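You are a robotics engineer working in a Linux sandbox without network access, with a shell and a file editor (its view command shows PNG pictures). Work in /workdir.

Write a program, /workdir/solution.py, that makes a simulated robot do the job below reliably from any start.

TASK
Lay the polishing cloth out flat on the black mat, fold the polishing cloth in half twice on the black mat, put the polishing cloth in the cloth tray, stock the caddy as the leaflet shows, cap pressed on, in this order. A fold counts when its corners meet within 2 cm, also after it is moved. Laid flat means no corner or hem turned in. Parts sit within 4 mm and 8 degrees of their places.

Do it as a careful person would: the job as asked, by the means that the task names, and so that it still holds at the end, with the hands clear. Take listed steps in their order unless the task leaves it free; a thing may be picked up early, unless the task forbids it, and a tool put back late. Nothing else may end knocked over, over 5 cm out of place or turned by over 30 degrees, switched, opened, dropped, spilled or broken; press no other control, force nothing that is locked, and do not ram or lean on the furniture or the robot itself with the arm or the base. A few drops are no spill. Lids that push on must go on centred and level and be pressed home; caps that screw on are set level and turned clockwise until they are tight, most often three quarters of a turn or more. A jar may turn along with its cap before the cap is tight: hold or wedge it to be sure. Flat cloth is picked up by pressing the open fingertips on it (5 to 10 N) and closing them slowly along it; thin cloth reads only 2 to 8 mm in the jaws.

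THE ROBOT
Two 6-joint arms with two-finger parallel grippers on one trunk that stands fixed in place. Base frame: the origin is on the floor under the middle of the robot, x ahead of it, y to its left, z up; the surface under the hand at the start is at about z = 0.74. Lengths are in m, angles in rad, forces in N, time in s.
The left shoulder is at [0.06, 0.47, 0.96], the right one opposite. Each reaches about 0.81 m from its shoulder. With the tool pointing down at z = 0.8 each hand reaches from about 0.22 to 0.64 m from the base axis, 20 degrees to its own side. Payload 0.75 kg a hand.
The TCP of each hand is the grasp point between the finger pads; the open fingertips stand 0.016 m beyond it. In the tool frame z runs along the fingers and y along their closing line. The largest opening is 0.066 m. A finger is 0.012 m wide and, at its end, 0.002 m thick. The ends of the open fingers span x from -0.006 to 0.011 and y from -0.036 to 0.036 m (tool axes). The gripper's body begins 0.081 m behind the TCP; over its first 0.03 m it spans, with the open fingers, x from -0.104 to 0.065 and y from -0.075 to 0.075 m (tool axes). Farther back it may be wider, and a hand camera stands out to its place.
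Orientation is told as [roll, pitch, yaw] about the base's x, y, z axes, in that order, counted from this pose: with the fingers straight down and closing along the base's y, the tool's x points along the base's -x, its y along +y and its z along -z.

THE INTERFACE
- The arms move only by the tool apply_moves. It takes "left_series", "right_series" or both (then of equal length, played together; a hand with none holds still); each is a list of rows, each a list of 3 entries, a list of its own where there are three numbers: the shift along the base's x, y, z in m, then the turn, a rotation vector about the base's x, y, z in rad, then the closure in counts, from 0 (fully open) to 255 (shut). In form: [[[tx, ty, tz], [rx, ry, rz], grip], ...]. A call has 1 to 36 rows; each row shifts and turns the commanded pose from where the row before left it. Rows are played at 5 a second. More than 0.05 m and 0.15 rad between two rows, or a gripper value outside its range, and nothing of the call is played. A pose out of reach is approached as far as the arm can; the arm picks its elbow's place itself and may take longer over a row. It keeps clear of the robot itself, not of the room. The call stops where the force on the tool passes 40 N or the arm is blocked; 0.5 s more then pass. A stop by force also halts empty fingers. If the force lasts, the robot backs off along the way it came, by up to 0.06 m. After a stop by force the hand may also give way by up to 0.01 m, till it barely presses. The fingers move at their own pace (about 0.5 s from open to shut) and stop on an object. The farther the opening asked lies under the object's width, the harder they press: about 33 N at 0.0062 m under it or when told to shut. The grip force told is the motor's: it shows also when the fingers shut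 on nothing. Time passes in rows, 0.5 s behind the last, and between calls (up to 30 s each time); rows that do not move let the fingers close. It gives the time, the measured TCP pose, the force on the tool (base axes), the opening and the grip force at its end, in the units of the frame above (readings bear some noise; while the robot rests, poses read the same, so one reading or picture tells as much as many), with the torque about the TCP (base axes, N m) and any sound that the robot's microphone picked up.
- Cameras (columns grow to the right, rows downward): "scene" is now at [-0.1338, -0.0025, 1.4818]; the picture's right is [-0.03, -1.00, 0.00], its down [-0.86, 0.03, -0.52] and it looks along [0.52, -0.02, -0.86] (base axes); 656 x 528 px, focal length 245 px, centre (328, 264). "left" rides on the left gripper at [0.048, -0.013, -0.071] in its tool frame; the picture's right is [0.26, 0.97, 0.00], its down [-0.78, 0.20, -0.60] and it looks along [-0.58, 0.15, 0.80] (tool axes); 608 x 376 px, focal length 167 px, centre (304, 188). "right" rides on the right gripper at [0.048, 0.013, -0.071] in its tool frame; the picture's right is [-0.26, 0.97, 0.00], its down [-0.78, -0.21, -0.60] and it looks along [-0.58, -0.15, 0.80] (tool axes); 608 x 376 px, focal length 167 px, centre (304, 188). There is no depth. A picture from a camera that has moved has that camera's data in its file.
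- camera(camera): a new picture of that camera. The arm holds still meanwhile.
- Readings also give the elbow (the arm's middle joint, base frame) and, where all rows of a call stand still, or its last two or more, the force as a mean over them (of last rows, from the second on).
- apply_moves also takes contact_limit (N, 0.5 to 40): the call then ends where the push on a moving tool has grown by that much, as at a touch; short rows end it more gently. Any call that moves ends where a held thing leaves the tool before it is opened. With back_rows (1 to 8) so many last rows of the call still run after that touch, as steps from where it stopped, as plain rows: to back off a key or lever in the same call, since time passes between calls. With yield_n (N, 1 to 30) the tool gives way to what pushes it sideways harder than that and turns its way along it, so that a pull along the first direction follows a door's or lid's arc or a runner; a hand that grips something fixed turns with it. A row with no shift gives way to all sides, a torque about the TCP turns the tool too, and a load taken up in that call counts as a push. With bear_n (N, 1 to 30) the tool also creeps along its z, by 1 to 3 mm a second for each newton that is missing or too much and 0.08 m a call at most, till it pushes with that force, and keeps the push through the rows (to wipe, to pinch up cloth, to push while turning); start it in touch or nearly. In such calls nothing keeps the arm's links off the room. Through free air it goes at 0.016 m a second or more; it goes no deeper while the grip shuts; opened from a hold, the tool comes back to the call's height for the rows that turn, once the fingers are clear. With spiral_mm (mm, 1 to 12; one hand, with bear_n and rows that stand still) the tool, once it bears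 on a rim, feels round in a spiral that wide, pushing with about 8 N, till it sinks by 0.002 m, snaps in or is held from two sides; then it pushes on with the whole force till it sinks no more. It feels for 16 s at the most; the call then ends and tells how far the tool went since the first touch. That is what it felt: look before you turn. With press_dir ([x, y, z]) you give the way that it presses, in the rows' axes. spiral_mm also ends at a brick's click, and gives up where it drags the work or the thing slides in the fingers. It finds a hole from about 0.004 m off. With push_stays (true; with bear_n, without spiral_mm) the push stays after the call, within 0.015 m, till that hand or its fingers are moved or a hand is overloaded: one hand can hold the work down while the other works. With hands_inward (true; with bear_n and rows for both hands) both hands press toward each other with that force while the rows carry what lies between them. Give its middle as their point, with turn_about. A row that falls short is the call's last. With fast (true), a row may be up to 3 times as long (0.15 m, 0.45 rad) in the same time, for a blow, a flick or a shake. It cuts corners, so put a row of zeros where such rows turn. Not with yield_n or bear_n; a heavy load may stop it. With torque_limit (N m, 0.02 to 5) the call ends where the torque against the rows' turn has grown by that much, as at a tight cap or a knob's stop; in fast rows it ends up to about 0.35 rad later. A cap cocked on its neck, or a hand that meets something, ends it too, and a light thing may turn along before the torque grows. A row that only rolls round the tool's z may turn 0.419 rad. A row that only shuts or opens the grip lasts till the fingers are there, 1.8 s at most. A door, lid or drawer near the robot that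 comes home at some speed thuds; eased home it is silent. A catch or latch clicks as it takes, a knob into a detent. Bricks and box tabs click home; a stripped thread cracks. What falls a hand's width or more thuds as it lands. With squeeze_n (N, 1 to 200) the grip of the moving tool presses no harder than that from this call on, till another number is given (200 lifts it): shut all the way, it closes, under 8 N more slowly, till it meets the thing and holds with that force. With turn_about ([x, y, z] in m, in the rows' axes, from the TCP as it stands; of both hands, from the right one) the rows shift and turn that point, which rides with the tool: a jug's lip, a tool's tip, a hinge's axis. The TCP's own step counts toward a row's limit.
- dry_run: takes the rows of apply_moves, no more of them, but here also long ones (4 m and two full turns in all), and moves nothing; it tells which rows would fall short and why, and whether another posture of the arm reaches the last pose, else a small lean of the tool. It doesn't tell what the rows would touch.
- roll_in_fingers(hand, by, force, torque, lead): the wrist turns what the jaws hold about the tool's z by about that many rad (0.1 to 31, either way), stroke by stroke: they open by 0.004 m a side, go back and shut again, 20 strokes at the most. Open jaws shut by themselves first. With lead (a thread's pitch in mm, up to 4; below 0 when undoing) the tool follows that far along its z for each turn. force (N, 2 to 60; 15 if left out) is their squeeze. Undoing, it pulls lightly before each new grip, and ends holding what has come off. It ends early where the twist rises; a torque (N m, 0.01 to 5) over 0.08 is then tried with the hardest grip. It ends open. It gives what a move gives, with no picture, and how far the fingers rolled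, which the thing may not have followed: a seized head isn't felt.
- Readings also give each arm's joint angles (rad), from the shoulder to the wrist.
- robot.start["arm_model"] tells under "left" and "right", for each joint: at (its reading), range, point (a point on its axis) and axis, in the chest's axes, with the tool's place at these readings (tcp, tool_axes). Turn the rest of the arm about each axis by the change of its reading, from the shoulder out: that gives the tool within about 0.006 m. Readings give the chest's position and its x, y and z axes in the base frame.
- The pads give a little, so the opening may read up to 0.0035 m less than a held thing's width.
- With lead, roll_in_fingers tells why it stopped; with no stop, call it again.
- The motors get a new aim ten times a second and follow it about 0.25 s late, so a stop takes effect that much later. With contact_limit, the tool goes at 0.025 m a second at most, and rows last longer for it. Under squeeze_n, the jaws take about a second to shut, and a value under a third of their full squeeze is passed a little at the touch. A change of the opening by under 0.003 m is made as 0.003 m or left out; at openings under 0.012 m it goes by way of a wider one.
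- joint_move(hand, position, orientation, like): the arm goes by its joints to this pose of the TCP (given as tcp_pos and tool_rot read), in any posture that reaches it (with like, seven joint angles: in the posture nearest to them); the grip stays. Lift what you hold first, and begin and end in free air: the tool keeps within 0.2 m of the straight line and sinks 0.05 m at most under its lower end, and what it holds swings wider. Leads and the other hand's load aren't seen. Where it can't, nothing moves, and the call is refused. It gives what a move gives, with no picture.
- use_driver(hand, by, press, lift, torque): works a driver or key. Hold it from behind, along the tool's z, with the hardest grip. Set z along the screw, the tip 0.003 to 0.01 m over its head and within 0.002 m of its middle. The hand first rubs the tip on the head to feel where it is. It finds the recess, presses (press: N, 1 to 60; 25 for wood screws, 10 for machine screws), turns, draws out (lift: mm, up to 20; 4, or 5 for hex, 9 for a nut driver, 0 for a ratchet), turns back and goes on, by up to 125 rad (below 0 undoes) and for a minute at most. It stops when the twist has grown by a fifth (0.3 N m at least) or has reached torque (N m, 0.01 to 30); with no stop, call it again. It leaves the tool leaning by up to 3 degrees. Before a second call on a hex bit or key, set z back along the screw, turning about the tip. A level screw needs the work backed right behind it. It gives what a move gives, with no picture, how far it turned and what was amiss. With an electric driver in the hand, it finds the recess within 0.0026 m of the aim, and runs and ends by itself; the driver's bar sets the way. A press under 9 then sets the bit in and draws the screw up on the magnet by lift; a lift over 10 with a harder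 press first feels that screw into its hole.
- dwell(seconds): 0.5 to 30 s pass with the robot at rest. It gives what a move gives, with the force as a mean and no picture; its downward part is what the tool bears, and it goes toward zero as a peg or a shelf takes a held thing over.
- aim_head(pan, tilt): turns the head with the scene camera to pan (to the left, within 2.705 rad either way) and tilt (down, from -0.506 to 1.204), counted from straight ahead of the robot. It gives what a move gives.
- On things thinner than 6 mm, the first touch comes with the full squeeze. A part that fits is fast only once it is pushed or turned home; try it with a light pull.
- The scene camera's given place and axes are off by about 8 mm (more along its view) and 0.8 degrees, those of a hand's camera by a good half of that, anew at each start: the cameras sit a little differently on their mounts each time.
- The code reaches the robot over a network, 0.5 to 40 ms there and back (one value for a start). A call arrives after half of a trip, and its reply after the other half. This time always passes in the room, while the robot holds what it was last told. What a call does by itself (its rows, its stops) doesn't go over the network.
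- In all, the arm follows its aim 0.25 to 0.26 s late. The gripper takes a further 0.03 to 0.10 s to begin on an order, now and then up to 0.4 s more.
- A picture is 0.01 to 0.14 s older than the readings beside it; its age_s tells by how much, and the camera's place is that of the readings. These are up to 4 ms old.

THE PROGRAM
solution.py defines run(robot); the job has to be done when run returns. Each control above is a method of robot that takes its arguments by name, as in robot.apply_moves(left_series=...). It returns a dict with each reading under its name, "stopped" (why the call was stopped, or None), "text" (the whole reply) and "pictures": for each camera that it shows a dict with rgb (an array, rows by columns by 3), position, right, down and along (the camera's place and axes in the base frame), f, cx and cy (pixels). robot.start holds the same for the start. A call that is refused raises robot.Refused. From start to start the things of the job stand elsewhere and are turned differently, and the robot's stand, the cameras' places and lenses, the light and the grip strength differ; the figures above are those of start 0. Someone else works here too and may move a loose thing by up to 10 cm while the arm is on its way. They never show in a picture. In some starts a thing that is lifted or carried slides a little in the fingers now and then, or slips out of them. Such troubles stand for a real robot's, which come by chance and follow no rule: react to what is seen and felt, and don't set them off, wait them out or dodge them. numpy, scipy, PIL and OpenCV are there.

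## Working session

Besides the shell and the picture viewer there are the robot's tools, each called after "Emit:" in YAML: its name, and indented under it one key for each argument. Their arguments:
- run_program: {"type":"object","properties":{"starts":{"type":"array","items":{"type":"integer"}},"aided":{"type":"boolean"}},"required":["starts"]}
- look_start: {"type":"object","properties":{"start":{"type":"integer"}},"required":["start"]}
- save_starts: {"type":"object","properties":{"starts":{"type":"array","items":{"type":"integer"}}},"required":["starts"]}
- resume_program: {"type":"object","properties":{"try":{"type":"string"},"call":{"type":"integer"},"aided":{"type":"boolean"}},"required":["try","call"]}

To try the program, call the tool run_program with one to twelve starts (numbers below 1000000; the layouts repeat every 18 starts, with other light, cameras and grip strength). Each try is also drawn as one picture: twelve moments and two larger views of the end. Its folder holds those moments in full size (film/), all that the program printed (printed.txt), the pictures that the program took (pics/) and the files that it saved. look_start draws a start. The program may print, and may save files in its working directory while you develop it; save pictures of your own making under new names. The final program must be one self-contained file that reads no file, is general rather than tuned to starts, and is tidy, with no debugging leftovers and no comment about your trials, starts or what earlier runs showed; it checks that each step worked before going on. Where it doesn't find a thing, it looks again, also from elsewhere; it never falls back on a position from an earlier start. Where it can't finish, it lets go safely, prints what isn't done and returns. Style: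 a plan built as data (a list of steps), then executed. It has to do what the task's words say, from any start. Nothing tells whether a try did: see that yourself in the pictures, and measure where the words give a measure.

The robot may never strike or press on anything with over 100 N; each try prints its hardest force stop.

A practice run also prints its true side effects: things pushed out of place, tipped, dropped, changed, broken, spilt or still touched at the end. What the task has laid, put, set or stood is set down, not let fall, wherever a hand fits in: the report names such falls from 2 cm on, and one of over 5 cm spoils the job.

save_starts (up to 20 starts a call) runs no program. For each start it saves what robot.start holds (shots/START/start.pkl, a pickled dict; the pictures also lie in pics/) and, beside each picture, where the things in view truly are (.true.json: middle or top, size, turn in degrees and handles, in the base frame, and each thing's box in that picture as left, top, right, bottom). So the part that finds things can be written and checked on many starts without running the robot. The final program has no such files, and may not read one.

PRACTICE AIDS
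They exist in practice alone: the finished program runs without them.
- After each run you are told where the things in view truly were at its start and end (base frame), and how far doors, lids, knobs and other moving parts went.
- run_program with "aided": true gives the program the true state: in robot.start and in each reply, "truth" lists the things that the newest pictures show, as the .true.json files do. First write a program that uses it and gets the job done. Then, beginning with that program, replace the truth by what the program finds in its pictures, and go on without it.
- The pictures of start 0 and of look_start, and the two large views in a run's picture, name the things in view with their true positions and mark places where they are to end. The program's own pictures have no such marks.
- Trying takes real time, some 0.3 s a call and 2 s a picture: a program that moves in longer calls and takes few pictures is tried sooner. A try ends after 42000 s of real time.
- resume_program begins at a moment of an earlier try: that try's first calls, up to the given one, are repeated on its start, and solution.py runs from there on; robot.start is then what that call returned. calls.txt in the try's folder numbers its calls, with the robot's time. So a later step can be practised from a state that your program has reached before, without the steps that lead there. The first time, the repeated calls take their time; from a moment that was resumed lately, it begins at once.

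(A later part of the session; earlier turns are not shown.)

```bash
cd /workdir; cat dev/src/45_fold.py
```

```text
# ---------------------------------------------------------------- folding

RIDGE_OPENING = 0.043
RIDGE_WIDTH = 0.016
LONGEST_HALF = 0.144
HANG_HEIGHT = 0.168
LAY_FROM = 0.56
# Way gone, height and tilt of the fingertips while hanging cloth is drawn down on the mat.
LAY = ((0.005, 0.150, 0.55), (0.06, 0.132, 0.50), (0.12, 0.112, 0.38), (0.17, 0.085, 0.22),
       (0.22, 0.048, 0.08), (0.26, 0.015, 0.0))
# The arch lies so far from the strip's end and from its hems, and is raised between two openings.
ARCH_ALONG = 0.045
ARCH_INSET = 0.034
ARCH_OPENINGS = 0.056, 0.045, 0.040, 0.035
TUNNEL_ROOM = 0.004
HEM_SLOPE = 0.60
HEM_OPENING = 0.032
HEM_DEPTH = 0.028
HEM_HEIGHT = 0.0015
SPINE_ALONG = 0.042
SPINE_INNER = 0.03
ROLLED_WRIST = np.array([0.0, 0.0, 0.0, 1.5, 0.0, 0.0])
# Share of the way and height of the fingertips while a fold is turned over, and each hand's roll and bend.
FLIP = ((0.06, 0.032, (0.3, 0.55), (0.6, 1.3)), (0.16, 0.058, (0.75, 0.35), (0.95, 0.85)),
        (0.28, 0.080, (1.2, 0.15), (1.3, 0.45)), (0.45, 0.090, (1.65, -0.03), (1.65, -0.03)),
        (0.64, 0.080, (2.0, -0.2), (2.0, -0.2)), (0.79, 0.062, (2.3, -0.4), (2.3, -0.4)),
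        (0.91, 0.040, (2.7, -0.6), (2.75, -0.6)), (1.0, 0.016, (np.pi, -0.75), (np.pi, -0.8)))
# The fold's bulge takes up cloth, so the carried end is laid this far beyond the lying one.
FLIP_BEYOND = 0.005
FLIP_OUT = 0.0
RELEASE = 0.016
SMOOTHING = 0.078, 0.122
FOLD_OPENING = 0.04
# Share of the way to the tray's rim, share of the turn, height and slope of the fingertips that tow the cloth.
TOW_ROUND = ((0.2, 0.2, 0.02, 0.6), (0.45, 0.5, 0.02, 0.7), (0.7, 0.8, 0.032, 0.75), (1.0, 1.0, 0.045, 0.85))
# Way past the tray's middle, height and slope.
TOW_IN = ((-0.04, 0.045, 1.0), (0.025, 0.026, 1.2), (0.06, 0.02, 1.3))


def tip_pose(tip, axes):
    return tip - axes @ FINGERTIP, axes


def come_down(rig, poses):
    """Brings the fingertips to their poses just above the cloth, and presses them on it."""
    if rig.follow({arm: [pose] for arm, pose in poses.items()}, 0.018):
        raise Failed("a hand struck something")
    rig.settle(poses, 0.0007, 4)
    rig.press(poses, PINCH_FORCE)


def close_slowly(rig, shifts, width, rows):
    rig.nudge(shifts, closure(width), rows)
    rig.open_to(shifts, width)


def raise_ridge(rig, cloth):
    """Both hands gather a ridge on the line that halves the cloth between its near and its far edge."""
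    holds = []
    for arm in rig.arms.values():
        out = arm.side * cloth.leftward
        point = cloth.rim(cloth.centre, out) - 0.022 * out
        point = (cloth.rim(point, cloth.ahead) + cloth.rim(point, -cloth.ahead)) / 2 + 0.003 * cloth.ahead
        holds.append(Hold(arm, point, bearing(-out), 0.35))
        arm.grip = closure(RIDGE_OPENING)
    rig.swing({h.arm: (h.pose(0.05)[0] + [0.0, 0.02 * h.arm.side, 0.0], h.pose()[1]) for h in holds})
    come_down(rig, {hold.arm: hold.pose(0.007) for hold in holds})
    for width in (RIDGE_WIDTH, 0.0):
        close_slowly(rig, {hold.arm: 0 * UP for hold in holds}, width, 7)
        rig.ease(rig.arms.values())
    return holds


def longer_half(rig, hold):
    """How far the cloth reaches from a hand's shut fingers, toward the robot or away from it."""
    view, tip = rig.look(hold.arm), hold.arm.tip
    camera_side = unit(hold.arm.pose[1][:, 0] * [1, 1, 0])
    steps = np.r_[np.arange(-0.2, -0.04, 0.001), np.arange(0.04, 0.2, 0.001)]
    pixels = view.pixels(at_height(tip + 0.008 * camera_side, hold.point[2])
                         + steps[:, None] * np.cross(camera_side, UP))
    return np.abs(steps[is_yellow(colours_at(view.rgb, pixels)) & view.shows(pixels)]).max(initial=0.0)


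def hang_and_lay(rig, holds):
    """Lifts the ridge till both halves hang, and draws them down on each other toward the robot."""
    middle = (rig.left.tip + rig.right.tip) / 2
    spokes = [(hold.arm.tip - middle) * [1, 1, 0] for hold in holds]

    def go(stations, pace):
        carry(rig, {hold.arm: [(np.array([x, middle[1], MAT_TOP + height]) + spoke, rot_y(-tilt) @ hold.pose()[1])
                               for x, height, tilt in stations] for hold, spoke in zip(holds, spokes)}, pace)

    go([(middle[0], HANG_HEIGHT, 0.0)], 0.02)
    span = tauten(rig, apart(*spokes) + 0.006)
    spokes = [span / 2 * unit(spoke) for spoke in spokes]
    go([(LAY_FROM, HANG_HEIGHT, LAY[0][2])], 0.02)
    rig.call("dwell", seconds=1.0)
    go([(LAY_FROM - gone, height, tilt) for gone, height, tilt in LAY], 0.015)
    rig.open_to(rig.arms.values(), 0.03)


def folded_cloth(job, folds):
    """The cloth in the head's picture, where it has the shape of so many clean folds."""
    cloth = Cloth(job.overview(), job.room, MAT_TOP + 0.004 * folds)
    short, long = np.sort(cloth.sides)
    probe(job.rig, 'shape', (short, long, cloth.area))  # DBG
    if not (0.135 < short < 0.175 and abs(long - CLOTH_SIDE / folds) < 0.04 and cloth.area > 0.75 * short * long):
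        raise Failed("the cloth's corners do not meet")
    return cloth


def fold_once(job):
    rig = job.rig
    cloth = Cloth(job.overview(), job.room)
    if not cloth.is_flat:
        raise Failed("the cloth no longer lies flat")
    holds = raise_ridge(rig, cloth)
    probe(rig, 'ridge', [longer_half(rig, hold) for hold in holds])  # DBG
    if any(hold.arm.width < CLOTH_IN_JAWS or longer_half(rig, hold) > LONGEST_HALF for hold in holds):
        spread(rig, {hold.arm: 0 * UP for hold in holds})
        raise Failed("the fingers did not get the cloth's middle")
    hang_and_lay(rig, holds)
    folded_cloth(job, 1)


def turn_strip(job):
    """Slides the halved cloth round by a quarter turn, its hems to the left, and draws it taut."""
    cloth, mat = folded_cloth(job, 1), job.room.mat
    start, goal = at_height(cloth.centre, MAT_TOP), np.array([mat[0] - 0.015, max(mat[1] + 0.02, -0.035), MAT_TOP])
    spokes, turned = np.array([[0.02, 0.12, 0.0], [0.03, -0.11, 0.0]]), np.pi / 2 - cloth.yaw
    routes = stroke_routes({
        arm: [start + s * (goal - start) + rot_z(cloth.yaw + s * (turned + 0.06)) @ spoke * (1 + 0.05 * s)
              for s in np.linspace(0, 1, 10)] for arm, spoke in zip(job.rig.arms.values(), spokes)}, turned)
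    if not routes:
        raise Failed("the halved cloth is out of reach")
    stroke(job.rig, routes)
    cloth = folded_cloth(job, 1)
    if cloth.sides[0] < cloth.sides[1] or abs(cloth.yaw) > 0.2:
        raise Failed("the halved cloth has not turned with the fingers")


def side_axes(side, inward, slope):
    """Fingers that point inward and down by `slope`, one above the other, the camera to their left
    (`side` 1) or to their right (-1)."""
    z, x = np.cos(slope) * inward - np.sin(slope) * UP, side * np.cross(UP, inward)
    return np.stack([x, np.cross(z, x), z], 1)


def tunnel(view, mouth, along):
    """Where along the hem a fingertip has most room under the arch, and how much."""
    spots, heights = np.arange(-0.024, 0.036, 0.0005), np.arange(-0.012, 0.03, 0.0005)
    red, green, blue = colours_at(view.rgb, view.pixels(mouth + spots[:, None, None] * along + heights[:, None] * UP)).T
    cloth = (blue < 0.55 * green - 4) & (green < 1.08 * red)
    roof = ndimage.median_filter(heights[cloth.argmax(0)], 5)
    floor = np.interp(spots, spots[[0, -1]], [np.median(roof[:8]), np.median(roof[-8:])])
    room = ndimage.gaussian_filter1d(ndimage.minimum_filter1d(roof - floor, 21), 2)
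    best = np.argmax(np.where(np.abs(spots) < 0.014, room, -1.0))
    return spots[best], room[best]


def take_hems(rig, strip, along):
    """The right hand arches both layers near the strip's end; the left one reaches in under the arch.
    Tells whether it has got both."""
    left, right, out = rig.left, rig.right, np.cross(UP, along)
    hem = strip.rim(strip.corners[0] + ARCH_ALONG * along - 0.03 * out, out)
    middle = at_height(strip.rim(hem - ARCH_INSET * out, -along), MAT_TOP) + ARCH_ALONG * along
    arch = Hold(right, middle + 0.003 * UP, bearing(out), 0.58)
    axes, mouth = side_axes(1, -out, HEM_SLOPE), middle + ARCH_INSET * out
    tip = mouth - HEM_DEPTH * out + (HEM_HEIGHT + (HEM_OPENING / 2 + 0.003) * np.cos(HEM_SLOPE)) * UP
    lookout = tip_pose(mouth - 0.028 * along + 0.02 * out + 0.022 * UP, axes)
    left.grip, right.grip = closure(HEM_OPENING), closure(ARCH_OPENINGS[0])
    if left.joints[4] > 0:
        rig.take_posture(left, left.inverse(*tip_pose(tip + [0.02, 0.07, 0.1], axes), ROLLED_WRIST))
    rig.follow({left: [lookout]}, 0.018)
    rig.swing({right: arch.pose(0.05)})
    come_down(rig, {right: arch.pose(0.006)})
    for opening in ARCH_OPENINGS[1:]:
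        close_slowly(rig, {right: 0 * UP}, opening, 4)
        aside, room = tunnel(rig.look(left), mouth - 0.003 * out, along)
        probe(rig, 'front', (aside, room, mouth, along))  # DBG
        if room > TUNNEL_ROOM:
            break
    tip = tip + aside * along
    outside = tip_pose(tip + (HEM_DEPTH + 0.019) * out + 0.004 * UP, axes)
    rig.follow({left: [outside]}, 0.008)
    for pose in (tip_pose(tip + back * out, axes) for back in (HEM_DEPTH + 0.002, 0.021, 0.013, 0.006, 0.0)):
        rig.follow({left: [pose]}, 0.008)
        rig.settle({left: pose}, 0.001, 2)
    probe(rig, 'in')  # DBG
    rig.ease([right])
    rig.follow({right: [(right.place + 0.05 * UP - 0.04 * out, right.pose[1])]}, 0.015)
    for width in (0.016, 0.007, 0.0):
        close_slowly(rig, {left: 0 * UP}, width, 3)
    rig.follow({left: [tip_pose(tip + 0.02 * UP, axes)]}, 0.015)
    view = rig.look(left)
    beneath = at_height(middle, MAT_TOP + 0.002) + np.array(
        [a * along + b * out for a in np.arange(-0.012, 0.024, 0.003) for b in np.arange(0.001, 0.017, 0.003)])
    left_behind = is_yellow(colours_at(view.rgb, view.pixels(beneath))).mean()
    probe(rig, 'lifted', (left_behind, view.pixels(beneath)))  # DBG
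    rig.follow({left: [tip_pose(tip, axes)]}, 0.01)
    if left_behind < 0.4 and left.width > CLOTH_IN_JAWS:
        return True
    rig.open_to([left], HEM_OPENING)
    rig.follow({left: [outside]}, 0.01)
    return False


def scoop_fold(rig, arm, nose, out, axes, thick, inner, shift):
    """One fingertip presses on the layers `inner` behind a fold, the other scoops the fold up."""
    outer = 0.012
    axes = turn(np.cross(UP, out) * np.arcsin(0.6 * thick / (inner + outer))) @ axes
    point = at_height(nose + (outer - inner) / 2 * out, MAT_TOP + 0.7 * thick)
    arm.grip = closure(inner + outer)
    rig.swing({arm: arm.within_reach(point + 0.06 * UP, axes)})
    come_down(rig, {arm: arm.within_reach(point + 0.007 * UP, axes)})
    close_slowly(rig, {arm: -shift * out}, 0.0, 7)
    rig.ease([arm])
    if arm.width < CLOTH_IN_JAWS:
        raise Failed("the fingers did not pick the fold up")


def flip_pose(arm, tip, out, roll, bend):
    """Fingers that hold the cloth from the side, bent against its plane, and rolled over with it."""
    return tip_pose(tip, turn(roll * out) @ side_axes(arm.side, -arm.side * out, bend))


def flip_route(arm, out, goal):
    """A hand's poses in an arc to the goal, rolling as far as its wrist allows."""
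    stations = [(at_height(arm.tip + share * (goal - arm.tip), MAT_TOP + height), *hands[HANDS.index(arm.name)])
                for share, height, *hands in FLIP]
    end, _, last_bend = stations[-1]
    for most in np.arange(np.pi, 2.4, -0.04):
        last = flip_pose(arm, end, out, most, last_bend)
        joints = arm.inverse(*last, arm.joints)
        if joints is not None and joints[2] > 0.6 and -2.92 < joints[5] < 1.0:
            return [flip_pose(arm, tip, out, min(roll, most - 0.15), bend) for tip, roll, bend in stations[:-1]] + [last]
    raise Failed("the far end of the halved cloth is out of reach")


def turn_over(rig, out, goals):
    """Both hands take the strip's end over to their goals."""
    routes = {arm: flip_route(arm, out, goal) for arm, goal in goals.items()}
    for first in range(0, len(FLIP), 2):
        if rig.follow({arm: route[first:first + 2] for arm, route in routes.items()}, 0.018):
            raise Failed("the hands were stopped while they turned the fold over")
        first == 2 and probe(rig, 'mid')  # DBG
    rig.settle({arm: route[-1] for arm, route in routes.items()}, 0.001, 2)


def draw_out(rig, arm):
    """Opens the jaws a little and draws the fingers out from between the layers."""
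    rig.open_to([arm], RELEASE)
    place, axes = arm.place - 0.05 * arm.pose[1][:, 2], arm.pose[1]
    rig.follow({arm: [(place, axes)]}, 0.01)
    rig.follow({arm: [(place + [-0.04, 0.02 * arm.side, 0.09], axes @ rot_z(0.6 * arm.side))]})


def smooth_out(rig, out):
    """The right hand strokes the top layer's slack away from the hems, which the left hand holds."""
    start, axes = at_height(rig.left.tip, MAT_TOP + 0.008), tool_axes(bearing(out), 0.58)
    stroke(rig, {rig.right: [tip_pose(start - gone * out, axes) for gone in SMOOTHING]})
    rig.follow({rig.right: [(rig.right.place + 0.04 * UP - 0.04 * out, axes)]})


def fold_again(job):
    rig = job.rig
    job.park()
    for _ in range(4):
        job.park(rig.right)
        strip = Cloth(rig.look(), job.room, MAT_TOP + 0.004)
        along = unit(at_height(strip.corners[3] - strip.corners[0], 0.0))
        probe(rig, 'before', strip.corners)  # DBG
        if take_hems(rig, strip, along):
            break
    else:
        raise Failed("the fingers did not get both layers of the halved cloth")
    out = np.cross(UP, along)
    end = strip.rim(strip.corners[1] + 0.03 * (along + out), -along)
    scoop_fold(rig, rig.right, strip.rim(end + SPINE_ALONG * along, -out), -out, tool_axes(bearing(-along), 0.25),
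               0.003, SPINE_INNER, SPINE_INNER / 2 - 0.001)
    far = Cloth(rig.look(), job.room, MAT_TOP + 0.004).corners
    probe(rig, 'spine', far)  # DBG
    goal = far[3] - (ARCH_ALONG - FLIP_BEYOND) * along + (FLIP_OUT - HEM_DEPTH) * out
    shift = (((far[2] - rig.right.tip) @ along - SPINE_ALONG + FLIP_BEYOND) * along
             + (goal - rig.left.tip) @ out * out)
    turn_over(rig, out, {rig.left: goal, rig.right: rig.right.tip + shift})
    probe(rig, 'held')  # DBG
    draw_out(rig, rig.right)
    smooth_out(rig, out)
    probe(rig, 'smooth')  # DBG
    draw_out(rig, rig.left)
    folded_cloth(job, 2)
    job.fold_heading = bearing(along)


def grip_fold(rig, nose, inward, slope):
    """The right hand takes a round fold by its faces, with its lower finger under the bulge."""
    arm, axes = rig.right, side_axes(1, inward, slope)
    lower = nose - axes @ (FINGERTIP - [0.0, FOLD_OPENING / 2 + 0.002, 0.0])
    arm.grip = closure(FOLD_OPENING)
    above = arm.inverse(lower - 0.03 * inward + 0.1 * UP, axes)
    if above is None:
        raise Failed("the folded cloth is out of reach")
    rig.take_posture(arm, above if above[4] < 0 else flipped(above))
    for depth, height in ((-0.014, 0.004), (0.006, 0.001)):
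        pose = lower + depth * inward + height * UP, axes
        if rig.follow({arm: [pose]}, 0.012):
            raise Failed("a hand struck something")
        rig.settle({arm: pose}, 0.001, 3)
    for width in (0.026, 0.013, 0.0):
        close_slowly(rig, {arm: 0 * UP}, width, 3)
    if arm.width < CLOTH_IN_JAWS:
        raise Failed("the fingers did not pick the fold up")


def tow_route(start, way, tray, yaw):
    """Places, headings and slopes of the fingertips that swing the cloth round behind them and over the rim."""
    onward, last = heading(yaw - np.pi / 2), yaw + np.pi / 2
    rim = tray - TRAY_SIDE / 2 * onward
    bend = np.array([min(rim[0], start[0]) - 0.09 * np.cos(way), start[1] + 0.3 * (rim[1] - start[1]), 0.0])
    route = [(at_height((1 - s) ** 2 * start + 2 * s * (1 - s) * bend + s ** 2 * rim, TABLE + height),
              way + turned * (last - way), slope) for s, turned, height, slope in TOW_ROUND]
    route += [(at_height(tray + gone * onward, TABLE + height), last, slope) for gone, height, slope in TOW_IN]
    return [station for station in route[:-1] if (station[0] - start) @ onward > 0] + route[-1:]


def put_in_tray(job):
    """Tows the cloth by its last fold, so that its layers lie on each other all the way."""
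    rig, arm = job.rig, job.rig.right
    cloth = folded_cloth(job, 2)
    tray, yaw = job.find_tray(rig.look())
    inward = max(quarters(cloth.yaw), key=lambda n: n @ heading(job.fold_heading))
    across = np.cross(UP, inward)
    ends = [cloth.rim(cloth.centre + aside * across, -inward) for aside in (-0.035, 0.035)]
    way = bearing(np.cross(ends[1] - ends[0], UP))
    nose = at_height(cloth.rim(cloth.centre, -inward), MAT_TOP)
    near_tray = np.abs((nose - 0.1 * inward - tray) @ rot_z(yaw))[:2].max() < TRAY_SIDE / 2 + 0.04
    grip_fold(rig, nose, heading(way), 1.0 if near_tray else HEM_SLOPE)
    probe(rig, 'picked')  # DBG
    for tip, job.fold_heading, slope in tow_route(arm.tip, way, tray, yaw):
        convey(rig, {arm: tip_pose(tip, side_axes(1, heading(job.fold_heading), slope))}, 0.015)
    rig.open_to([arm], 0.03)
    rig.follow({arm: [(arm.place - back * arm.pose[1][:, 2], arm.pose[1]) for back in (0.04, 0.12)]}, 0.015)
    cloth = folded_cloth(job, 2)
    tray, yaw = job.find_tray(rig.look())
    if np.abs((cloth.outline - tray) @ rot_z(yaw))[:, :2].max() > TRAY_SIDE / 2 + 0.005:
        raise Failed("the cloth does not lie within the tray")
```

```bash
cd /workdir; cat dev/src/00_base.py dev/src/10_arm.py
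```

```text
"""Fold the polishing cloth, put it in its tray and stock the cleaning caddy."""
import itertools
from dataclasses import dataclass
from functools import partial
from operator import itemgetter
from typing import Callable

import cv2
import numpy as np
from scipy import ndimage
from scipy.optimize import least_squares
from scipy.spatial.transform import Rotation

TABLE = 0.74
MAT_TOP = TABLE + 0.002
MAT_SIDE = 0.42
UP = np.array([0.0, 0.0, 1.0])
HANDS = ("left", "right")
first_item = itemgetter(0)


class Failed(Exception):
    """A step that did not work."""


# ---------------------------------------------------------------- geometry

def rot_z(a):
    c, s = np.cos(a), np.sin(a)
    return np.array([[c, -s, 0.0], [s, c, 0.0], [0.0, 0.0, 1.0]])


def rot_y(a):
    c, s = np.cos(a), np.sin(a)
    return np.array([[c, 0.0, s], [0.0, 1.0, 0.0], [-s, 0.0, c]])


def turn(vector):
    return cv2.Rodrigues(np.asarray(vector, float))[0]


def turn_vector(matrix):
    return Rotation.from_matrix(matrix).as_rotvec()


def unit(v):
    v = np.asarray(v, float)
    return v / max(np.linalg.norm(v), 1e-12)


def wrap(a):
    return (a + np.pi) % (2 * np.pi) - np.pi


def bearing(v):
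    return np.arctan2(v[1], v[0])


def heading(a):
    return np.array([np.cos(a), np.sin(a), 0.0])


def quarters(yaw):
    """The four ways of a square turned by `yaw`: back, right, ahead, left."""
    return np.array([heading(yaw + k * np.pi / 2) for k in (2, 3, 0, 1)])


def at_height(p, z):
    return np.array([p[0], p[1], z])


def apart(a, b):
    """Level distance of two places."""
    return float(np.hypot(a[0] - b[0], a[1] - b[1]))


FINGERS_DOWN = np.diag([-1.0, 1.0, -1.0])


def tool_axes(yaw, lean=0.0):
    """Fingers closing level, across the way `yaw`, and leaning that way by `lean`."""
    return rot_z(yaw) @ rot_y(-lean) @ FINGERS_DOWN


# ---------------------------------------------------------------- arms

UPPER_ARM = np.array([0.05955, 0.0, 0.3])
FOREARM = 0.3
HAND_LENGTH = 0.1997
JOINT_LOW = np.array([-3.0, -1.75, 0.36, -3.0, -1.75, -2.98])
JOINT_HIGH = np.array([3.0, 1.19, 3.04, 3.0, 2.12, 2.98])
JOINT_PLAY = np.array([2.0, 8.5, 6.0, 1.0, 2.0, 3.5]) * 1e-3
JOINT_STIFFNESS = np.array([90.0, 205.0, 265.0, 45.0, 105.0, 20.0])
ARM_ERROR_SPREAD = np.r_[[0.008] * 3, [0.006] * 2, 0.015, 0.008, 0.008, [0.04] * 3,
                         [0.006] * 3, [0.006] * 3]
NO_ERROR = np.zeros(len(ARM_ERROR_SPREAD))
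OPENING = 0.066
FINGERTIP = np.array([0.0035, 0.0, 0.016])
# The hand as balls in the tool's frame: x, y, z, radius. A finger's y counts from its pad.
FINGER_BALLS = np.array([[0.003, 0.001, 0.011, 0.005], [0.003, 0.004, -0.002, 0.007],
                         [0.002, 0.008, -0.020, 0.011], [0.0, 0.013, -0.042, 0.018],
                         [0.0, 0.016, -0.066, 0.022]])
HAND_BALLS = np.array([[0.0, 0.048, -0.100, 0.030], [0.0, -0.048, -0.100, 0.030],
                       [0.0, 0.0, -0.105, 0.038], [0.052, 0.0, -0.078, 0.022],
                       [-0.050, 0.0, -0.135, 0.030], [-0.095, 0.012, -0.125, 0.032],
                       [-0.095, -0.012, -0.125, 0.032], [0.0, 0.0, -0.150, 0.040]])


def read_axes(angles):
    return Rotation.from_euler("xyz", angles).as_matrix() @ FINGERS_DOWN


def picture_axes(picture):
    u, _, v = np.linalg.svd(np.stack([picture["right"], picture["down"], picture["along"]], 1))
    return u @ v


class Arm:
    """Kinematics of one arm. `error` holds the shoulder's shift and tilt, the joints'
    offsets and the shift and turn of the camera's mount."""

    def __init__(self, name, start):
        self.name = name
        self.side = 1 if name == "left" else -1
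        self.shoulder = np.add(start["chest position"], start["arm_model"][name]["point"][1])
        self.error = NO_ERROR
        self.lead = np.zeros(6)
        self.push = np.zeros(6)
        self.grip = 0
        self.read(start)
        picture = start["pictures"][name]
        place, axes = self.forward(self.joints, NO_ERROR)
        self.mount = axes.T @ (picture["position"] - place), axes.T @ picture_axes(picture)

    def read(self, reply):
        q, s = reply[self.name + "_joint angles"], -self.side
        self.joints = self.refine(np.array([s * q[0], q[1], q[3], s * q[4], q[5], s * q[6]]),
                                  reply[self.name + "_tcp_pos"],
                                  read_axes(reply[self.name + "_tool_rot"]))
        self.width = reply[self.name + "_width"]
        self.force = np.array(reply[self.name + "_contact_force"])

    def refine(self, joints, place, axes):
        """Coarse joint readings, sharpened by the pose read with them."""
        def miss(q):
            p, r = self.forward(q, NO_ERROR)
            return np.r_[p - place, 0.2 * turn_vector(r @ axes.T)]
        now = miss(joints)
        slope = np.stack([(miss(joints + d) - now) / 1e-5 for d in 1e-5 * np.eye(6)], 1)
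        return joints - np.linalg.solve(slope.T @ slope + 1e-3 * np.eye(6), slope.T @ now)

    def chain(self, joints, error=None):
        """Elbow, wrist and the tool's axes."""
        e = self.error if error is None else error
        q = joints + e[5:11]
        waist = turn([e[3], e[4], 0.0]) @ rot_z(q[0])
        elbow = self.shoulder + e[:3] + waist @ rot_y(q[1]) @ UPPER_ARM
        forearm = waist @ rot_y(q[1] + q[2])
        axes = forearm @ rot_z(q[3]) @ rot_y(q[4]) @ rot_z(q[5])
        return elbow, elbow + FOREARM * forearm[:, 2], axes

    def forward(self, joints, error=None):
        _, wrist, axes = self.chain(joints, error)
        return wrist + HAND_LENGTH * axes[:, 2], axes

    def camera_pose(self, joints, error=None):
        e = self.error if error is None else error
        place, axes = self.forward(joints, e)
        return place + axes @ (self.mount[0] + e[11:14]), axes @ turn(e[14:17]) @ self.mount[1]

    def inverse(self, place, axes, near=None):
        """Joint readings for a true pose, the wrist unrolled or else nearest to `near`."""
        e = self.error
        base = turn([e[3], e[4], 0.0])
        wrist = base.T @ (place - HAND_LENGTH * axes[:, 2] - self.shoulder - e[:3])
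        upper, span = np.linalg.norm(UPPER_ARM), np.linalg.norm(wrist)
        cosine = (span ** 2 - upper ** 2 - FOREARM ** 2) / (2 * upper * FOREARM)
        if abs(cosine) >= 1:
            return None
        bend, crook = np.arccos(cosine), np.arctan2(UPPER_ARM[0], UPPER_ARM[2])
        waist = bearing(wrist)
        lift = (np.arctan2(np.hypot(wrist[0], wrist[1]), wrist[2]) - crook
                - np.arctan2(FOREARM * np.sin(bend), upper + FOREARM * cosine))
        m = (base @ rot_z(waist) @ rot_y(lift + bend + crook)).T @ axes
        roll, pitch = np.arctan2(m[1, 2], m[0, 2]), np.arccos(np.clip(m[2, 2], -1, 1))
        options = []
        for r, p in ((roll, pitch), (wrap(roll + np.pi), -pitch)):
            rest = (rot_z(r) @ rot_y(p)).T @ m
            options.append(np.array([waist, lift, bend + crook, r, p, bearing(rest[:, 0])]) - e[5:11])
        best = min(options, key=lambda q: abs(q[3] - (0.0 if near is None else near[3])))
        return best if (best > JOINT_LOW).all() and (best < JOINT_HIGH).all() else None

    @property
    def pose(self):
        return self.forward(self.joints)

    @property
    def place(self):
        return self.pose[0]

    @property
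    def tip(self):
        place, axes = self.pose
        return place + axes @ FINGERTIP

    def give(self, force, offset):
        """How far the soft joints give when the tool's point `offset` pushes with `force`."""
        poses = [self.forward(self.joints + d) for d in np.r_[np.zeros((1, 6)), 1e-5 * np.eye(6)]]
        points = np.array([place + axes @ offset for place, axes in poses])
        return (points[1:] - points[0]) @ force / 1e-5 / JOINT_STIFFNESS

    def balls(self, joints, width):
        """Middles and radii of balls that fill the fingers, the hand and the forearm."""
        elbow, wrist, axes = self.chain(joints)
        finger = FINGER_BALLS + [0.0, width / 2, 0.0, 0.0]
        hand = np.r_[finger, finger * [1, -1, 1, 1], HAND_BALLS]
        middles = wrist + (hand[:, :3] + [0.0, 0.0, HAND_LENGTH]) @ axes.T
        return np.r_[middles, np.linspace(wrist, elbow, 6)], np.r_[hand[:, 3], [0.05] * 6]

    def outward(self, place):
        return bearing(np.asarray(place)[:2] - self.shoulder[:2])

    def strain(self, pose):
        """Grows as a pose nears full stretch, a straight wrist or a joint's end."""
        q = self.inverse(*pose)
        if q is None or q[2] < 0.42:
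            return np.inf
        return (4 * max(0.0, 0.75 - q[2]) + 4 * max(0.0, 0.4 - q[4]) + 0.2 * abs(q[3])
                + max(0.0, abs(q[5]) - 2.2))

    def within_reach(self, point, axes, offset=FINGERTIP):
        """The pose with the tool's point `offset` at `point`, leaning outward if it has to."""
        hinge = np.cross(heading(self.outward(point)), UP)
        for elbow, lean in itertools.product((0.55, 0.4), np.arange(0.0, 1.0, 0.03)):
            leaning = turn(lean * hinge) @ axes
            joints = self.inverse(point - leaning @ offset, leaning)
            if joints is not None and joints[2] > elbow:
                return point - leaning @ offset, leaning
        raise Failed(f"a place is out of the {self.name} arm's reach")


def flipped(joints):
    """The same pose with the wrist rolled half round and bent the other way."""
    return np.r_[joints[:3], wrap(joints[3] + np.pi), -joints[4], wrap(joints[5] + np.pi)]


def gap_between(a, b):
    """The least gap of two sets of balls."""
    return float((np.linalg.norm(a[0][:, None] - b[0], axis=2) - a[1][:, None] - b[1]).min())


def closure(width):
    return int(round(np.clip(255 * (1 - width / OPENING), 0, 255)))


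def blend(a, b, share):
    return a[0] + share * (b[0] - a[0]), turn(share * turn_vector(b[1] @ a[1].T)) @ a[1]


def steps_between(a, b, pace):
    """Rows needed from one pose to the next at `pace` metres a row."""
    spin = np.linalg.norm(turn_vector(b[1] @ a[1].T))
    return max(np.linalg.norm(b[0] - a[0]) / pace, spin / min(0.11, 6 * pace))


class Rig:
    """The robot, moved in true poses."""

    def __init__(self, robot):
        self.robot = robot
        self.arms = {name: Arm(name, robot.start) for name in HANDS}
        self.left, self.right = self.arms["left"], self.arms["right"]
        self.scene_error = np.zeros(6)
        self.snaps = 0

    def call(self, control, **arguments):
        try:
            reply = getattr(self.robot, control)(**arguments)
        except self.robot.Refused as refusal:
            raise Failed(f"the robot refused a move ({refusal})") from None
        self.snaps += "snap" in reply["text"].partition("heard:")[2].partition("\n")[0]
        for arm in self.arms.values():
            arm.read(reply)
            if reply["stopped"]:
                arm.push, arm.lead = np.zeros(6), np.zeros(6)
        return reply

    def rows(self, arm, path):
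        """Rows along a joint path, led by the joints' friction."""
        rows, before = [], arm.joints
        aim = arm.forward(before + arm.lead, NO_ERROR)
        for joints in path:
            arm.lead = np.clip(arm.lead + 8 * (joints - before), -JOINT_PLAY, JOINT_PLAY)
            place, axes = arm.forward(joints + arm.lead, NO_ERROR)
            shift, spin = place - aim[0], turn_vector(axes @ aim[1].T)
            share = min(1.0, 0.0495 / (np.linalg.norm(shift) + 1e-9),
                        0.148 / (np.linalg.norm(spin) + 1e-9))
            rows.append([(share * shift).tolist(), (share * spin).tolist(), arm.grip])
            aim, before = (aim[0] + share * shift, turn(share * spin) @ aim[1]), joints
        return rows

    def play(self, paths, **options):
        """Runs joint paths of equal length; tells why they were stopped, if they were."""
        series = {arm.name + "_series": self.rows(arm, path) for arm, path in paths.items()}
        for first in range(0, len(next(iter(series.values()))), 36):
            part = {name: rows[first:first + 36] for name, rows in series.items()}
            stopped = self.call("apply_moves", **part, **options)["stopped"]
            if stopped:
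                return stopped
        return None

    def follow(self, routes, pace=0.025, **options):
        """Straight lines through each arm's poses, the arms keeping in step."""
        poses = {arm: [arm.pose] + list(route) for arm, route in routes.items()}
        paths = {arm: [arm.joints] for arm in routes}
        for leg in range(len(next(iter(routes.values())))):
            count = max(steps_between(p[leg], p[leg + 1], pace) for p in poses.values())
            count = max(1, int(np.ceil(count - 0.05)))
            for (arm, p), k in itertools.product(poses.items(), range(1, count + 1)):
                joints = arm.inverse(*blend(p[leg], p[leg + 1], k / count), near=paths[arm][-1])
                if joints is None and k == count:
                    raise Failed(f"a place is out of the {arm.name} arm's reach")
                paths[arm].append(paths[arm][-1] if joints is None else joints)
        return self.play({arm: path[1:] for arm, path in paths.items()}, **options)

    def settle(self, goals, within=0.001, tries=4):
        """Corrects what the soft joints have left undone."""
        for _ in range(tries):
            off = {arm: [goal] for arm, goal in goals.items()
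                   if steps_between(arm.pose, goal, within) > 1}
            if not off or self.follow(off):
                break

    def swing(self, goals, pace=0.04):
        """Goes by the joints, through free air."""
        ends = {arm: arm.inverse(*goal) for arm, goal in goals.items()}
        if any(end is None for end in ends.values()):
            raise Failed("a place is out of reach")
        plain = {arm: end for arm, end in ends.items() if min(arm.joints[4], end[4]) > 0.12}
        count = 1
        for arm, end in plain.items():
            poses = [arm.forward(q) for q in np.linspace(arm.joints, end, 9)]
            longest = max(steps_between(a, b, pace) for a, b in zip(poses, poses[1:]))
            count = max(count, int(np.ceil(8 * longest)))
        if plain and self.play({arm: np.linspace(arm.joints, end, count + 1)[1:] for arm, end in plain.items()}):
            raise Failed("a hand was stopped on its way")
        for arm, end in ends.items():
            if arm not in plain or np.abs(arm.joints - end).max() > 0.3:
                self.take_posture(arm, end)

    def take_posture(self, arm, joints):
        place, axes = arm.forward(joints, NO_ERROR)
        q, s, before = joints.tolist(), -arm.side, arm.joints
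        self.call("joint_move", hand=arm.name, position=place.tolist(),
                  orientation=Rotation.from_matrix(axes @ FINGERS_DOWN).as_euler("xyz").tolist(),
                  like=[s * q[0], q[1], 0.0, q[2], s * q[3], q[4], s * q[5]])
        arm.lead = JOINT_PLAY * np.sign(joints - before)
        if np.linalg.norm(arm.place - arm.forward(joints)[0]) > 0.04:
            raise Failed(f"the {arm.name} arm did not arrive")

    def stand(self, closures, **options):
        """Rows that only work the fingers."""
        series = {}
        for arm, values in closures.items():
            series[arm.name + "_series"] = [[[0, 0, 0], [0, 0, 0], int(v)] for v in values]
            arm.grip = int(values[-1])
        return self.call("apply_moves", **series, **options)

    def bear(self, forces, offset=FINGERTIP):
        """Aims the joints so far beyond where they are that the tools push straight, without drift."""
        series = {}
        for arm, force in forces.items():
            push = arm.give(force, offset)
            old, new = (arm.forward(arm.joints + q, NO_ERROR) for q in (arm.push, push))
            count = int(np.ceil(steps_between(old, new, 0.006))) + 1
            row = [((new[0] - old[0]) / count).tolist(), (turn_vector(new[1] @ old[1].T) / count).tolist(), arm.grip]
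            series[arm], arm.push = [row] * count, push
        length = max(map(len, series.values())) + 2
        return self.call("apply_moves", **{
            arm.name + "_series": rows + [[[0, 0, 0], [0, 0, 0], arm.grip]] * (length - len(rows))
            for arm, rows in series.items()})["stopped"]

    def press(self, arms, force, offset=FINGERTIP):
        """Comes down from just above a surface till each tool bears on it with about `force`."""
        asked = dict.fromkeys(arms, 0.0)
        missing = dict.fromkeys(arms, force + 2.0)
        for _ in range(6):
            asked = {arm: asked[arm] + missing[arm] for arm in missing}
            if self.bear({arm: -value * UP for arm, value in asked.items()}, offset):
                raise Failed("a hand struck something")
            missing = {arm: force - arm.force[2] for arm in asked if abs(force - arm.force[2]) > 0.2 * force}
            if not missing:
                break

    def ease(self, arms):
        self.bear({arm: np.zeros(3) for arm in arms})

    def nudge(self, shifts, closures=None, rows=2):
        """Shifts the commanded poses, whatever the hands touch, while the fingers go to `closures`."""
        series = {}
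        for arm, shift in shifts.items():
            last = arm.grip if closures is None else closures
            grips, arm.grip = np.linspace(arm.grip, last, rows + 1)[1:], last
            series[arm.name + "_series"] = [[(shift / rows).tolist(), [0, 0, 0], int(g)] for g in grips]
        return self.call("apply_moves", **series)["stopped"]

    def open_to(self, arms, width):
        self.stand({arm: [closure(width)] * 2 for arm in arms})

    def look(self, arm=None):
        """A picture from a hand's camera, or else from the head's."""
        name = arm.name if arm else "scene"
        picture = self.robot.camera(camera=name)["pictures"][name]
        return View(self, arm, picture)
```

```bash
cd /workdir; cat dev/src/25_survey.py dev/src/30_see.py dev/src/70_run.py
```

```text
# ---------------------------------------------------------------- the job's state

CLEAR_HEIGHT = TABLE + 0.15
# For the left hand, mirrored for the right: x, y, z, yaw from outward, lean, spin.
SURVEY_POSES = (
    (0.36, 0.16, 0.98, -0.1, -0.25, 0.0),
    (0.33, 0.15, 0.93, -0.2, 0.35, 1.0),
    (0.44, 0.13, 0.93, 0.5, 0.10, 2.1),
    (0.53, 0.17, 0.95, -0.7, 0.30, 0.6),
    (0.55, 0.30, 0.94, 0.1, 0.00, -0.9),
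    (0.47, 0.20, 0.92, -0.1, 0.45, -2.1),
    (0.38, 0.33, 0.95, -0.8, 0.20, -0.3),
    (0.30, 0.22, 0.96, 0.6, 0.15, -0.7),
)


class Job:
    """The rig and what is known of the room and the things."""

    def __init__(self, robot):
        self.rig = Rig(robot)
        self.room = self.tray = self.caddy = self.leaflet = None
        self.parts, self.stocked = {}, []
        self.cap_pressed = False
        self.caddy_shift = np.zeros(3)
        self.fold_heading = 0.0

    def rest_pose(self, arm):
        return np.array([0.2, arm.side * 0.44, 1.03]), tool_axes(-arm.side * 0.2)

    def off_wall(self, pose):
        """The pose, moved so far from the side wall that the hand can turn."""
        return np.maximum(pose[0], [-np.inf, self.room.right + 0.17, -np.inf]) if self.room else pose[0], pose[1]

    def lift(self, *arms):
        """Takes the fingertips straight up, above all that stands on the table, and away from the wall."""
        high = {arm: arm.within_reach(at_height(arm.tip, CLEAR_HEIGHT), arm.pose[1])
                for arm in arms if arm.tip[2] < CLEAR_HEIGHT - 0.018}
        if high:
            self.rig.follow({arm: [pose, self.off_wall(pose)] for arm, pose in high.items()}, 0.035)

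    def approach(self, arm, pose):
        """Brings an empty hand over the table, and straight down to a pose."""
        above = at_height(pose[0], max(pose[0][2], CLEAR_HEIGHT + 0.01)), pose[1]
        self.park(*(other for other in self.rig.arms.values() if other is not arm))
        self.lift(arm)
        self.rig.swing({arm: self.off_wall(above)})
        if self.rig.follow({arm: [above, pose]}):
            raise Failed("a hand struck something")

    def look_from(self, arm, pose):
        self.approach(arm, pose)
        self.rig.call("dwell", seconds=0.5)
        return self.rig.look(arm)

    def park(self, *arms):
        """Takes the hands out of the head's view of the table."""
        arms = arms or self.rig.arms.values()
        away = [arm for arm in arms if np.linalg.norm(arm.place - self.rest_pose(arm)[0]) > 0.04]
        if away:
            self.lift(*away)
            self.rig.swing({arm: self.rest_pose(arm) for arm in away})

    def overview(self):
        self.park()
        return self.rig.look()

    def find_tray(self, view):
        """Looks for the tray; where the cloth hides its outline, it is where it was last seen."""
        try:
            self.tray = find_tray(view, self.room)
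        except Failed:
            if self.tray is None:
                raise
        return self.tray


def survey(job):
    """Calibrates cameras and arms on the edges of the mat and the table."""
    rig = job.rig
    rig.call("aim_head", pan=0.0, tilt=0.95)
    scene = job.overview()
    room = rough_room(scene)
    room, _ = adjust(rig, room, [scene], [table_outline(scene)], (10, 6, 4))
    taken = {arm: [] for arm in rig.arms.values()}
    for x, y, z, yaw, lean, spin in SURVEY_POSES:
        goals = {}
        for arm in taken:
            place = np.array([x, arm.side * y, z])
            axes = tool_axes(arm.outward(place) + arm.side * yaw, lean) @ rot_z(arm.side * spin)
            goals[arm] = place, axes
        rig.swing(goals)
        rig.call("dwell", seconds=0.5)
        for arm, views in taken.items():
            views.append(rig.look(arm))
    views, outlines = [scene], [table_outline(scene)]
    for own in taken.values():
        hidden = finger_shadow(own)
        views += own
        outlines += [table_outline(view, hidden) for view in own]
    job.room, shares = adjust(rig, room, views, outlines, (30, 25, 20, 14, 10, 6, 4, 3, 2, 2, 1.5))
    if min(shares.values()) < 0.25:
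        raise Failed("the pictures of the mat and the table do not agree")


# ---------------------------------------------------------------- seeing the things

TRAY_SIDE = 0.22
TRAY_FLOOR = TABLE + 0.004
TRAY_RIM = TABLE + 0.024


class Plan:
    """A picture redrawn as seen from above, on one level."""

    def __init__(self, view, z, low, high, step=0.001):
        self.low, self.step, self.z = np.asarray(low, float)[:2], step, z
        xs, ys = (np.arange(low[k], high[k], step) for k in (0, 1))
        self.places = np.dstack(np.meshgrid(xs, ys, [z], indexing="ij"))
        pixels = view.pixels(self.places).astype(np.float32)
        seen = view.shows(pixels) & ((self.places - view.place) @ view.axes[:, 2] > 0.01)
        self.rgb, self.balanced = (cv2.remap(image, pixels, None, cv2.INTER_CUBIC).astype(np.float32) * seen[..., None]
                                   for image in (view.rgb, view.balanced))

    def outline(self, mask):
        contours, _ = cv2.findContours(mask.astype(np.uint8), cv2.RETR_EXTERNAL, cv2.CHAIN_APPROX_NONE)
        contour = max(contours, key=cv2.contourArea)[:, 0, ::-1]
        return np.c_[self.low + self.step * contour, np.full(len(contour), self.z)]

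    def at(self, image, points):
        cells = (np.asarray(points)[..., :2] - self.low) / self.step
        return ndimage.map_coordinates(image.astype(np.float32), np.moveaxis(cells, -1, 0), order=1)


def table_plan(view, room, z, step=0.001):
    return Plan(view, z, (room.near - 0.01, room.right), (room.far - 0.12, room.left + 0.08), step)


def blobs(mask, least):
    """The mask's connected parts of at least `least` pixels, largest first."""
    count, labels, stats, _ = cv2.connectedComponentsWithStats(mask.astype(np.uint8))
    order = sorted(range(1, count), key=lambda k: -stats[k, 4])
    return [labels == k for k in order if stats[k, 4] >= least]


def is_yellow(c):
    r, g, b = c[..., 0], c[..., 1], c[..., 2]
    return (g > 0.64 * r) & (g < 1.08 * r) & (b < 0.47 * g) & (r > 40)


def is_pale(c):
    r, g, b = c[..., 0], c[..., 1], c[..., 2]
    return (b > 0.52 * r) & (b < 0.97 * r) & (g > 0.76 * r) & (g < 1.16 * r) & (r > 85)


def box_around(points):
    """The least rectangle round level points: middle, yaw of its first side, and sides."""
    (x, y), sides, angle = cv2.minAreaRect((points[:, :2] * 1000).astype(np.float32))
    return np.array([x / 1000, y / 1000, points[0, 2]]), np.radians(angle), np.array(sides) / 1000


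@dataclass
class Tip:
    """A corner of the cloth's outline, the ways of its two edges, and how unlike a hem's corner it is."""
    place: np.ndarray
    ways: list
    doubt: float
    blunt: float


class Cloth:
    """The cloth's outline from above. Its corners run near left, near right, far right, far left."""

    def __init__(self, view, room, z=MAT_TOP + 0.001):
        self.plan = plan = table_plan(view, room, z)
        parts = blobs(is_yellow(plan.rgb), 4000)
        if not parts:
            raise Failed("the cloth is not in view")
        tint = np.minimum(plan.rgb[..., 0], plan.rgb[..., 1]) - plan.rgb[..., 2]
        rim = cv2.dilate(parts[0].astype(np.uint8), np.ones((5, 5))) > 0
        core = cv2.erode(parts[0].astype(np.uint8), np.ones((7, 7))) > 0
        self.mask = ndimage.binary_fill_holes(blobs(core | rim & (tint > 0.48 * np.median(tint[parts[0]])), 1)[0])
        self.outline = plan.outline(self.mask)
        self.area = self.mask.sum() * plan.step ** 2
        self.middle = plan.places[self.mask].mean(0)
        self.centre, yaw, sides = box_around(self.outline)
        quarter = int(np.round(yaw / (np.pi / 2)))
        self.yaw, self.sides = yaw - quarter * np.pi / 2, np.roll(sides, quarter)
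        self.ahead, self.leftward = heading(self.yaw), heading(self.yaw + np.pi / 2)
        self.depth = ndimage.distance_transform_edt(self.mask) * plan.step
        if self.area < min(OPEN_AREA, 0.85 * sides.prod()):
            self.yaw = room.mat_yaw
        diagonals = quarters(self.yaw) + np.roll(quarters(self.yaw), 1, 0)
        self.corners = np.array([self.outline[np.argmax(self.outline @ d)] + 0.001 * d for d in diagonals])

    @property
    def is_flat(self):
        """All four corners are out, and no hem is turned in."""
        edges = np.roll(self.corners, -1, 0) - self.corners
        lengths = np.linalg.norm(edges, axis=1)
        inside = np.abs(np.cross(self.outline[:, None] - self.corners, edges)[..., 2] / lengths).min(1)
        square = [tip.place for tip in self.tips() if tip.doubt < 1.6]
        return (lengths.min() > 0.285 and self.area > 0.086 and inside.max() < 0.016
                and all(any(apart(corner, place) < 0.01 for place in square) for corner in self.corners))

    def tips(self):
        """Points of the outline that look like a corner of the hem."""
        smooth = ndimage.gaussian_filter1d(self.outline, 1.5, axis=0, mode="wrap")
        run = np.r_[0.0, np.cumsum(np.linalg.norm(np.diff(smooth, axis=0), axis=1))]
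        ring = np.stack([np.interp(np.arange(0.0, run[-1], 0.001), run, c) for c in smooth.T], 1)
        back, on = np.roll(ring, 24, 0) - ring, np.roll(ring, -24, 0) - ring
        sense = np.sign(np.cross(ring, np.roll(ring, -1, 0))[:, 2].sum())
        angles = np.arctan2(sense * np.cross(on, back)[:, 2], (on * back).sum(1)) % (2 * np.pi)
        tips = []
        for k in np.nonzero((angles == ndimage.minimum_filter1d(angles, 41, mode="wrap")) & (angles < 2.25))[0]:
            legs = [ring[(k + side * np.arange(7, 38)) % len(ring)] for side in (-1, 1)]
            ways = [unit(leg[-8:].mean(0) - leg[:8].mean(0)) for leg in legs]
            bent = sum(np.std(np.cross(leg, way)[:, 2]) for leg, way in zip(legs, ways))
            doubt = abs(np.arccos(np.clip(ways[0] @ ways[1], -1, 1)) - np.pi / 2) / 0.35 + bent / 0.002
            steps = np.linalg.lstsq(np.c_[ways[0], -ways[1]], legs[1].mean(0) - legs[0].mean(0), rcond=None)[0]
            blunt = np.linalg.norm(ring - legs[0].mean(0) - steps[0] * ways[0], axis=1).min()
            tips.append(Tip(ring[k] - 0.002 * unit(ways[0] + ways[1]), ways, doubt, blunt))
        return tips

    def free_mat(self, room, beyond=0.0):
        """For each place of the plan, how far it is from the mat's edge and from other things."""
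        plan = self.plan
        inside = room.mat_margin(plan.places) > 0
        bare = inside & ~ndimage.binary_dilation(self.mask, iterations=5)
        bright = plan.rgb.max(-1)
        things = ndimage.binary_opening(bare & (bright > 1.9 * np.percentile(bright[bare], 30)), iterations=3)
        things |= ndimage.binary_opening(~inside & ~self.mask & is_pale(plan.balanced), iterations=3)
        return ndimage.distance_transform_edt((room.mat_margin(plan.places) > -beyond) & ~things) * plan.step

    def rim(self, start, way):
        """Where a line from a point in the cloth leaves it."""
        line = start + np.arange(0.0, 0.45, 0.001)[:, None] * way
        return line[np.nonzero(self.plan.at(self.mask, line) > 0.5)[0].max(initial=0)]




def find_tray(view, room):
    """The tray's middle on its floor, and its yaw."""
    plan = Plan(view, TRAY_RIM, (room.near - 0.01, room.right + 0.01), (0.7, room.mat[1]), 0.002)
    white = ndimage.binary_fill_holes(ndimage.binary_closing(is_pale(plan.balanced), iterations=2))
    for part in blobs(cv2.morphologyEx(white.astype(np.uint8), cv2.MORPH_OPEN, np.ones((21, 21))), 8000):
        middle, yaw, sides = box_around(plan.outline(part))
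        if np.abs(sides - TRAY_SIDE).max() < 0.03:
            return at_height(middle, TRAY_FLOOR), (yaw + np.pi / 4) % (np.pi / 2) - np.pi / 4
    raise Failed("the tray is not in view")


# ---------------------------------------------------------------- the plan

@dataclass(frozen=True)
class Step:
    """What is done and by which function; how often it may fail; the step that the work is then
    taken up at, if not this one; and the step without which it cannot be done."""
    name: str
    action: Callable
    tries: int = 2
    back_to: str = None
    needs: str = "measure the table"


PLAN = [
    Step("measure the table", survey, needs=None),
    Step("take the caddy off the cloth", free_cloth),
    Step("lay the cloth out flat", lay_flat),
    Step("make room for folding", make_room, needs="lay the cloth out flat"),
    Step("fold the cloth in half", fold_once, 4, "lay the cloth out flat", "lay the cloth out flat"),
    Step("turn the halved cloth", turn_strip, 3, "lay the cloth out flat", "fold the cloth in half"),
    Step("fold the cloth in half again", fold_again, 3, "lay the cloth out flat", "turn the halved cloth"),
    Step("put the cloth in the tray", put_in_tray, 3, needs="fold the cloth in half again"),
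    Step("put the caddy back", put_caddy_back),
    Step("put the dropper bottle in the caddy", partial(stock, kind=BOTTLE), 1),
    Step("press the cap on", partial(stock, kind=CAP), 1, needs="put the dropper bottle in the caddy"),
    Step("put the dust blower in the caddy", partial(stock, kind=BLOWER), 1),
    Step("put the swab tube in the caddy", partial(stock, kind=TUBE), 1),
]


def clear_hands(job):
    """Lets go of the cloth, and takes both hands away from the table."""
    for action in (let_cloth_go, Job.park):
        try:
            action(job)
        except Failed as trouble:
            print(f"While clearing the hands, {trouble}.")


def execute(job, plan):
    """Works through the plan; gives the names of the steps that are not done."""
    names = [step.name for step in plan]
    failures, done, index = dict.fromkeys(names, 0), {None}, 0
    while index < len(plan):
        step, index = plan[index], index + 1
        if step.needs not in done:
            continue
        try:
            step.action(job)
            done.add(step.name)
            stage_end(job, step)  # DBG
        except Failed as trouble:
            print(f"Could not {step.name}: {trouble}.")
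            stage_end(job, step, trouble)  # DBG
            clear_hands(job)
            failures[step.name] += 1
            if failures[step.name] < step.tries:
                index = names.index(step.back_to or step.name)
                done -= set(names[index:])
    return [name for name in names if name not in done]


def run(robot):
    job = Job(robot)
    undone = execute(job, PLAN)
    clear_hands(job)
    print("Not done: " + "; ".join(undone) + "." if undone else "All done.")
```

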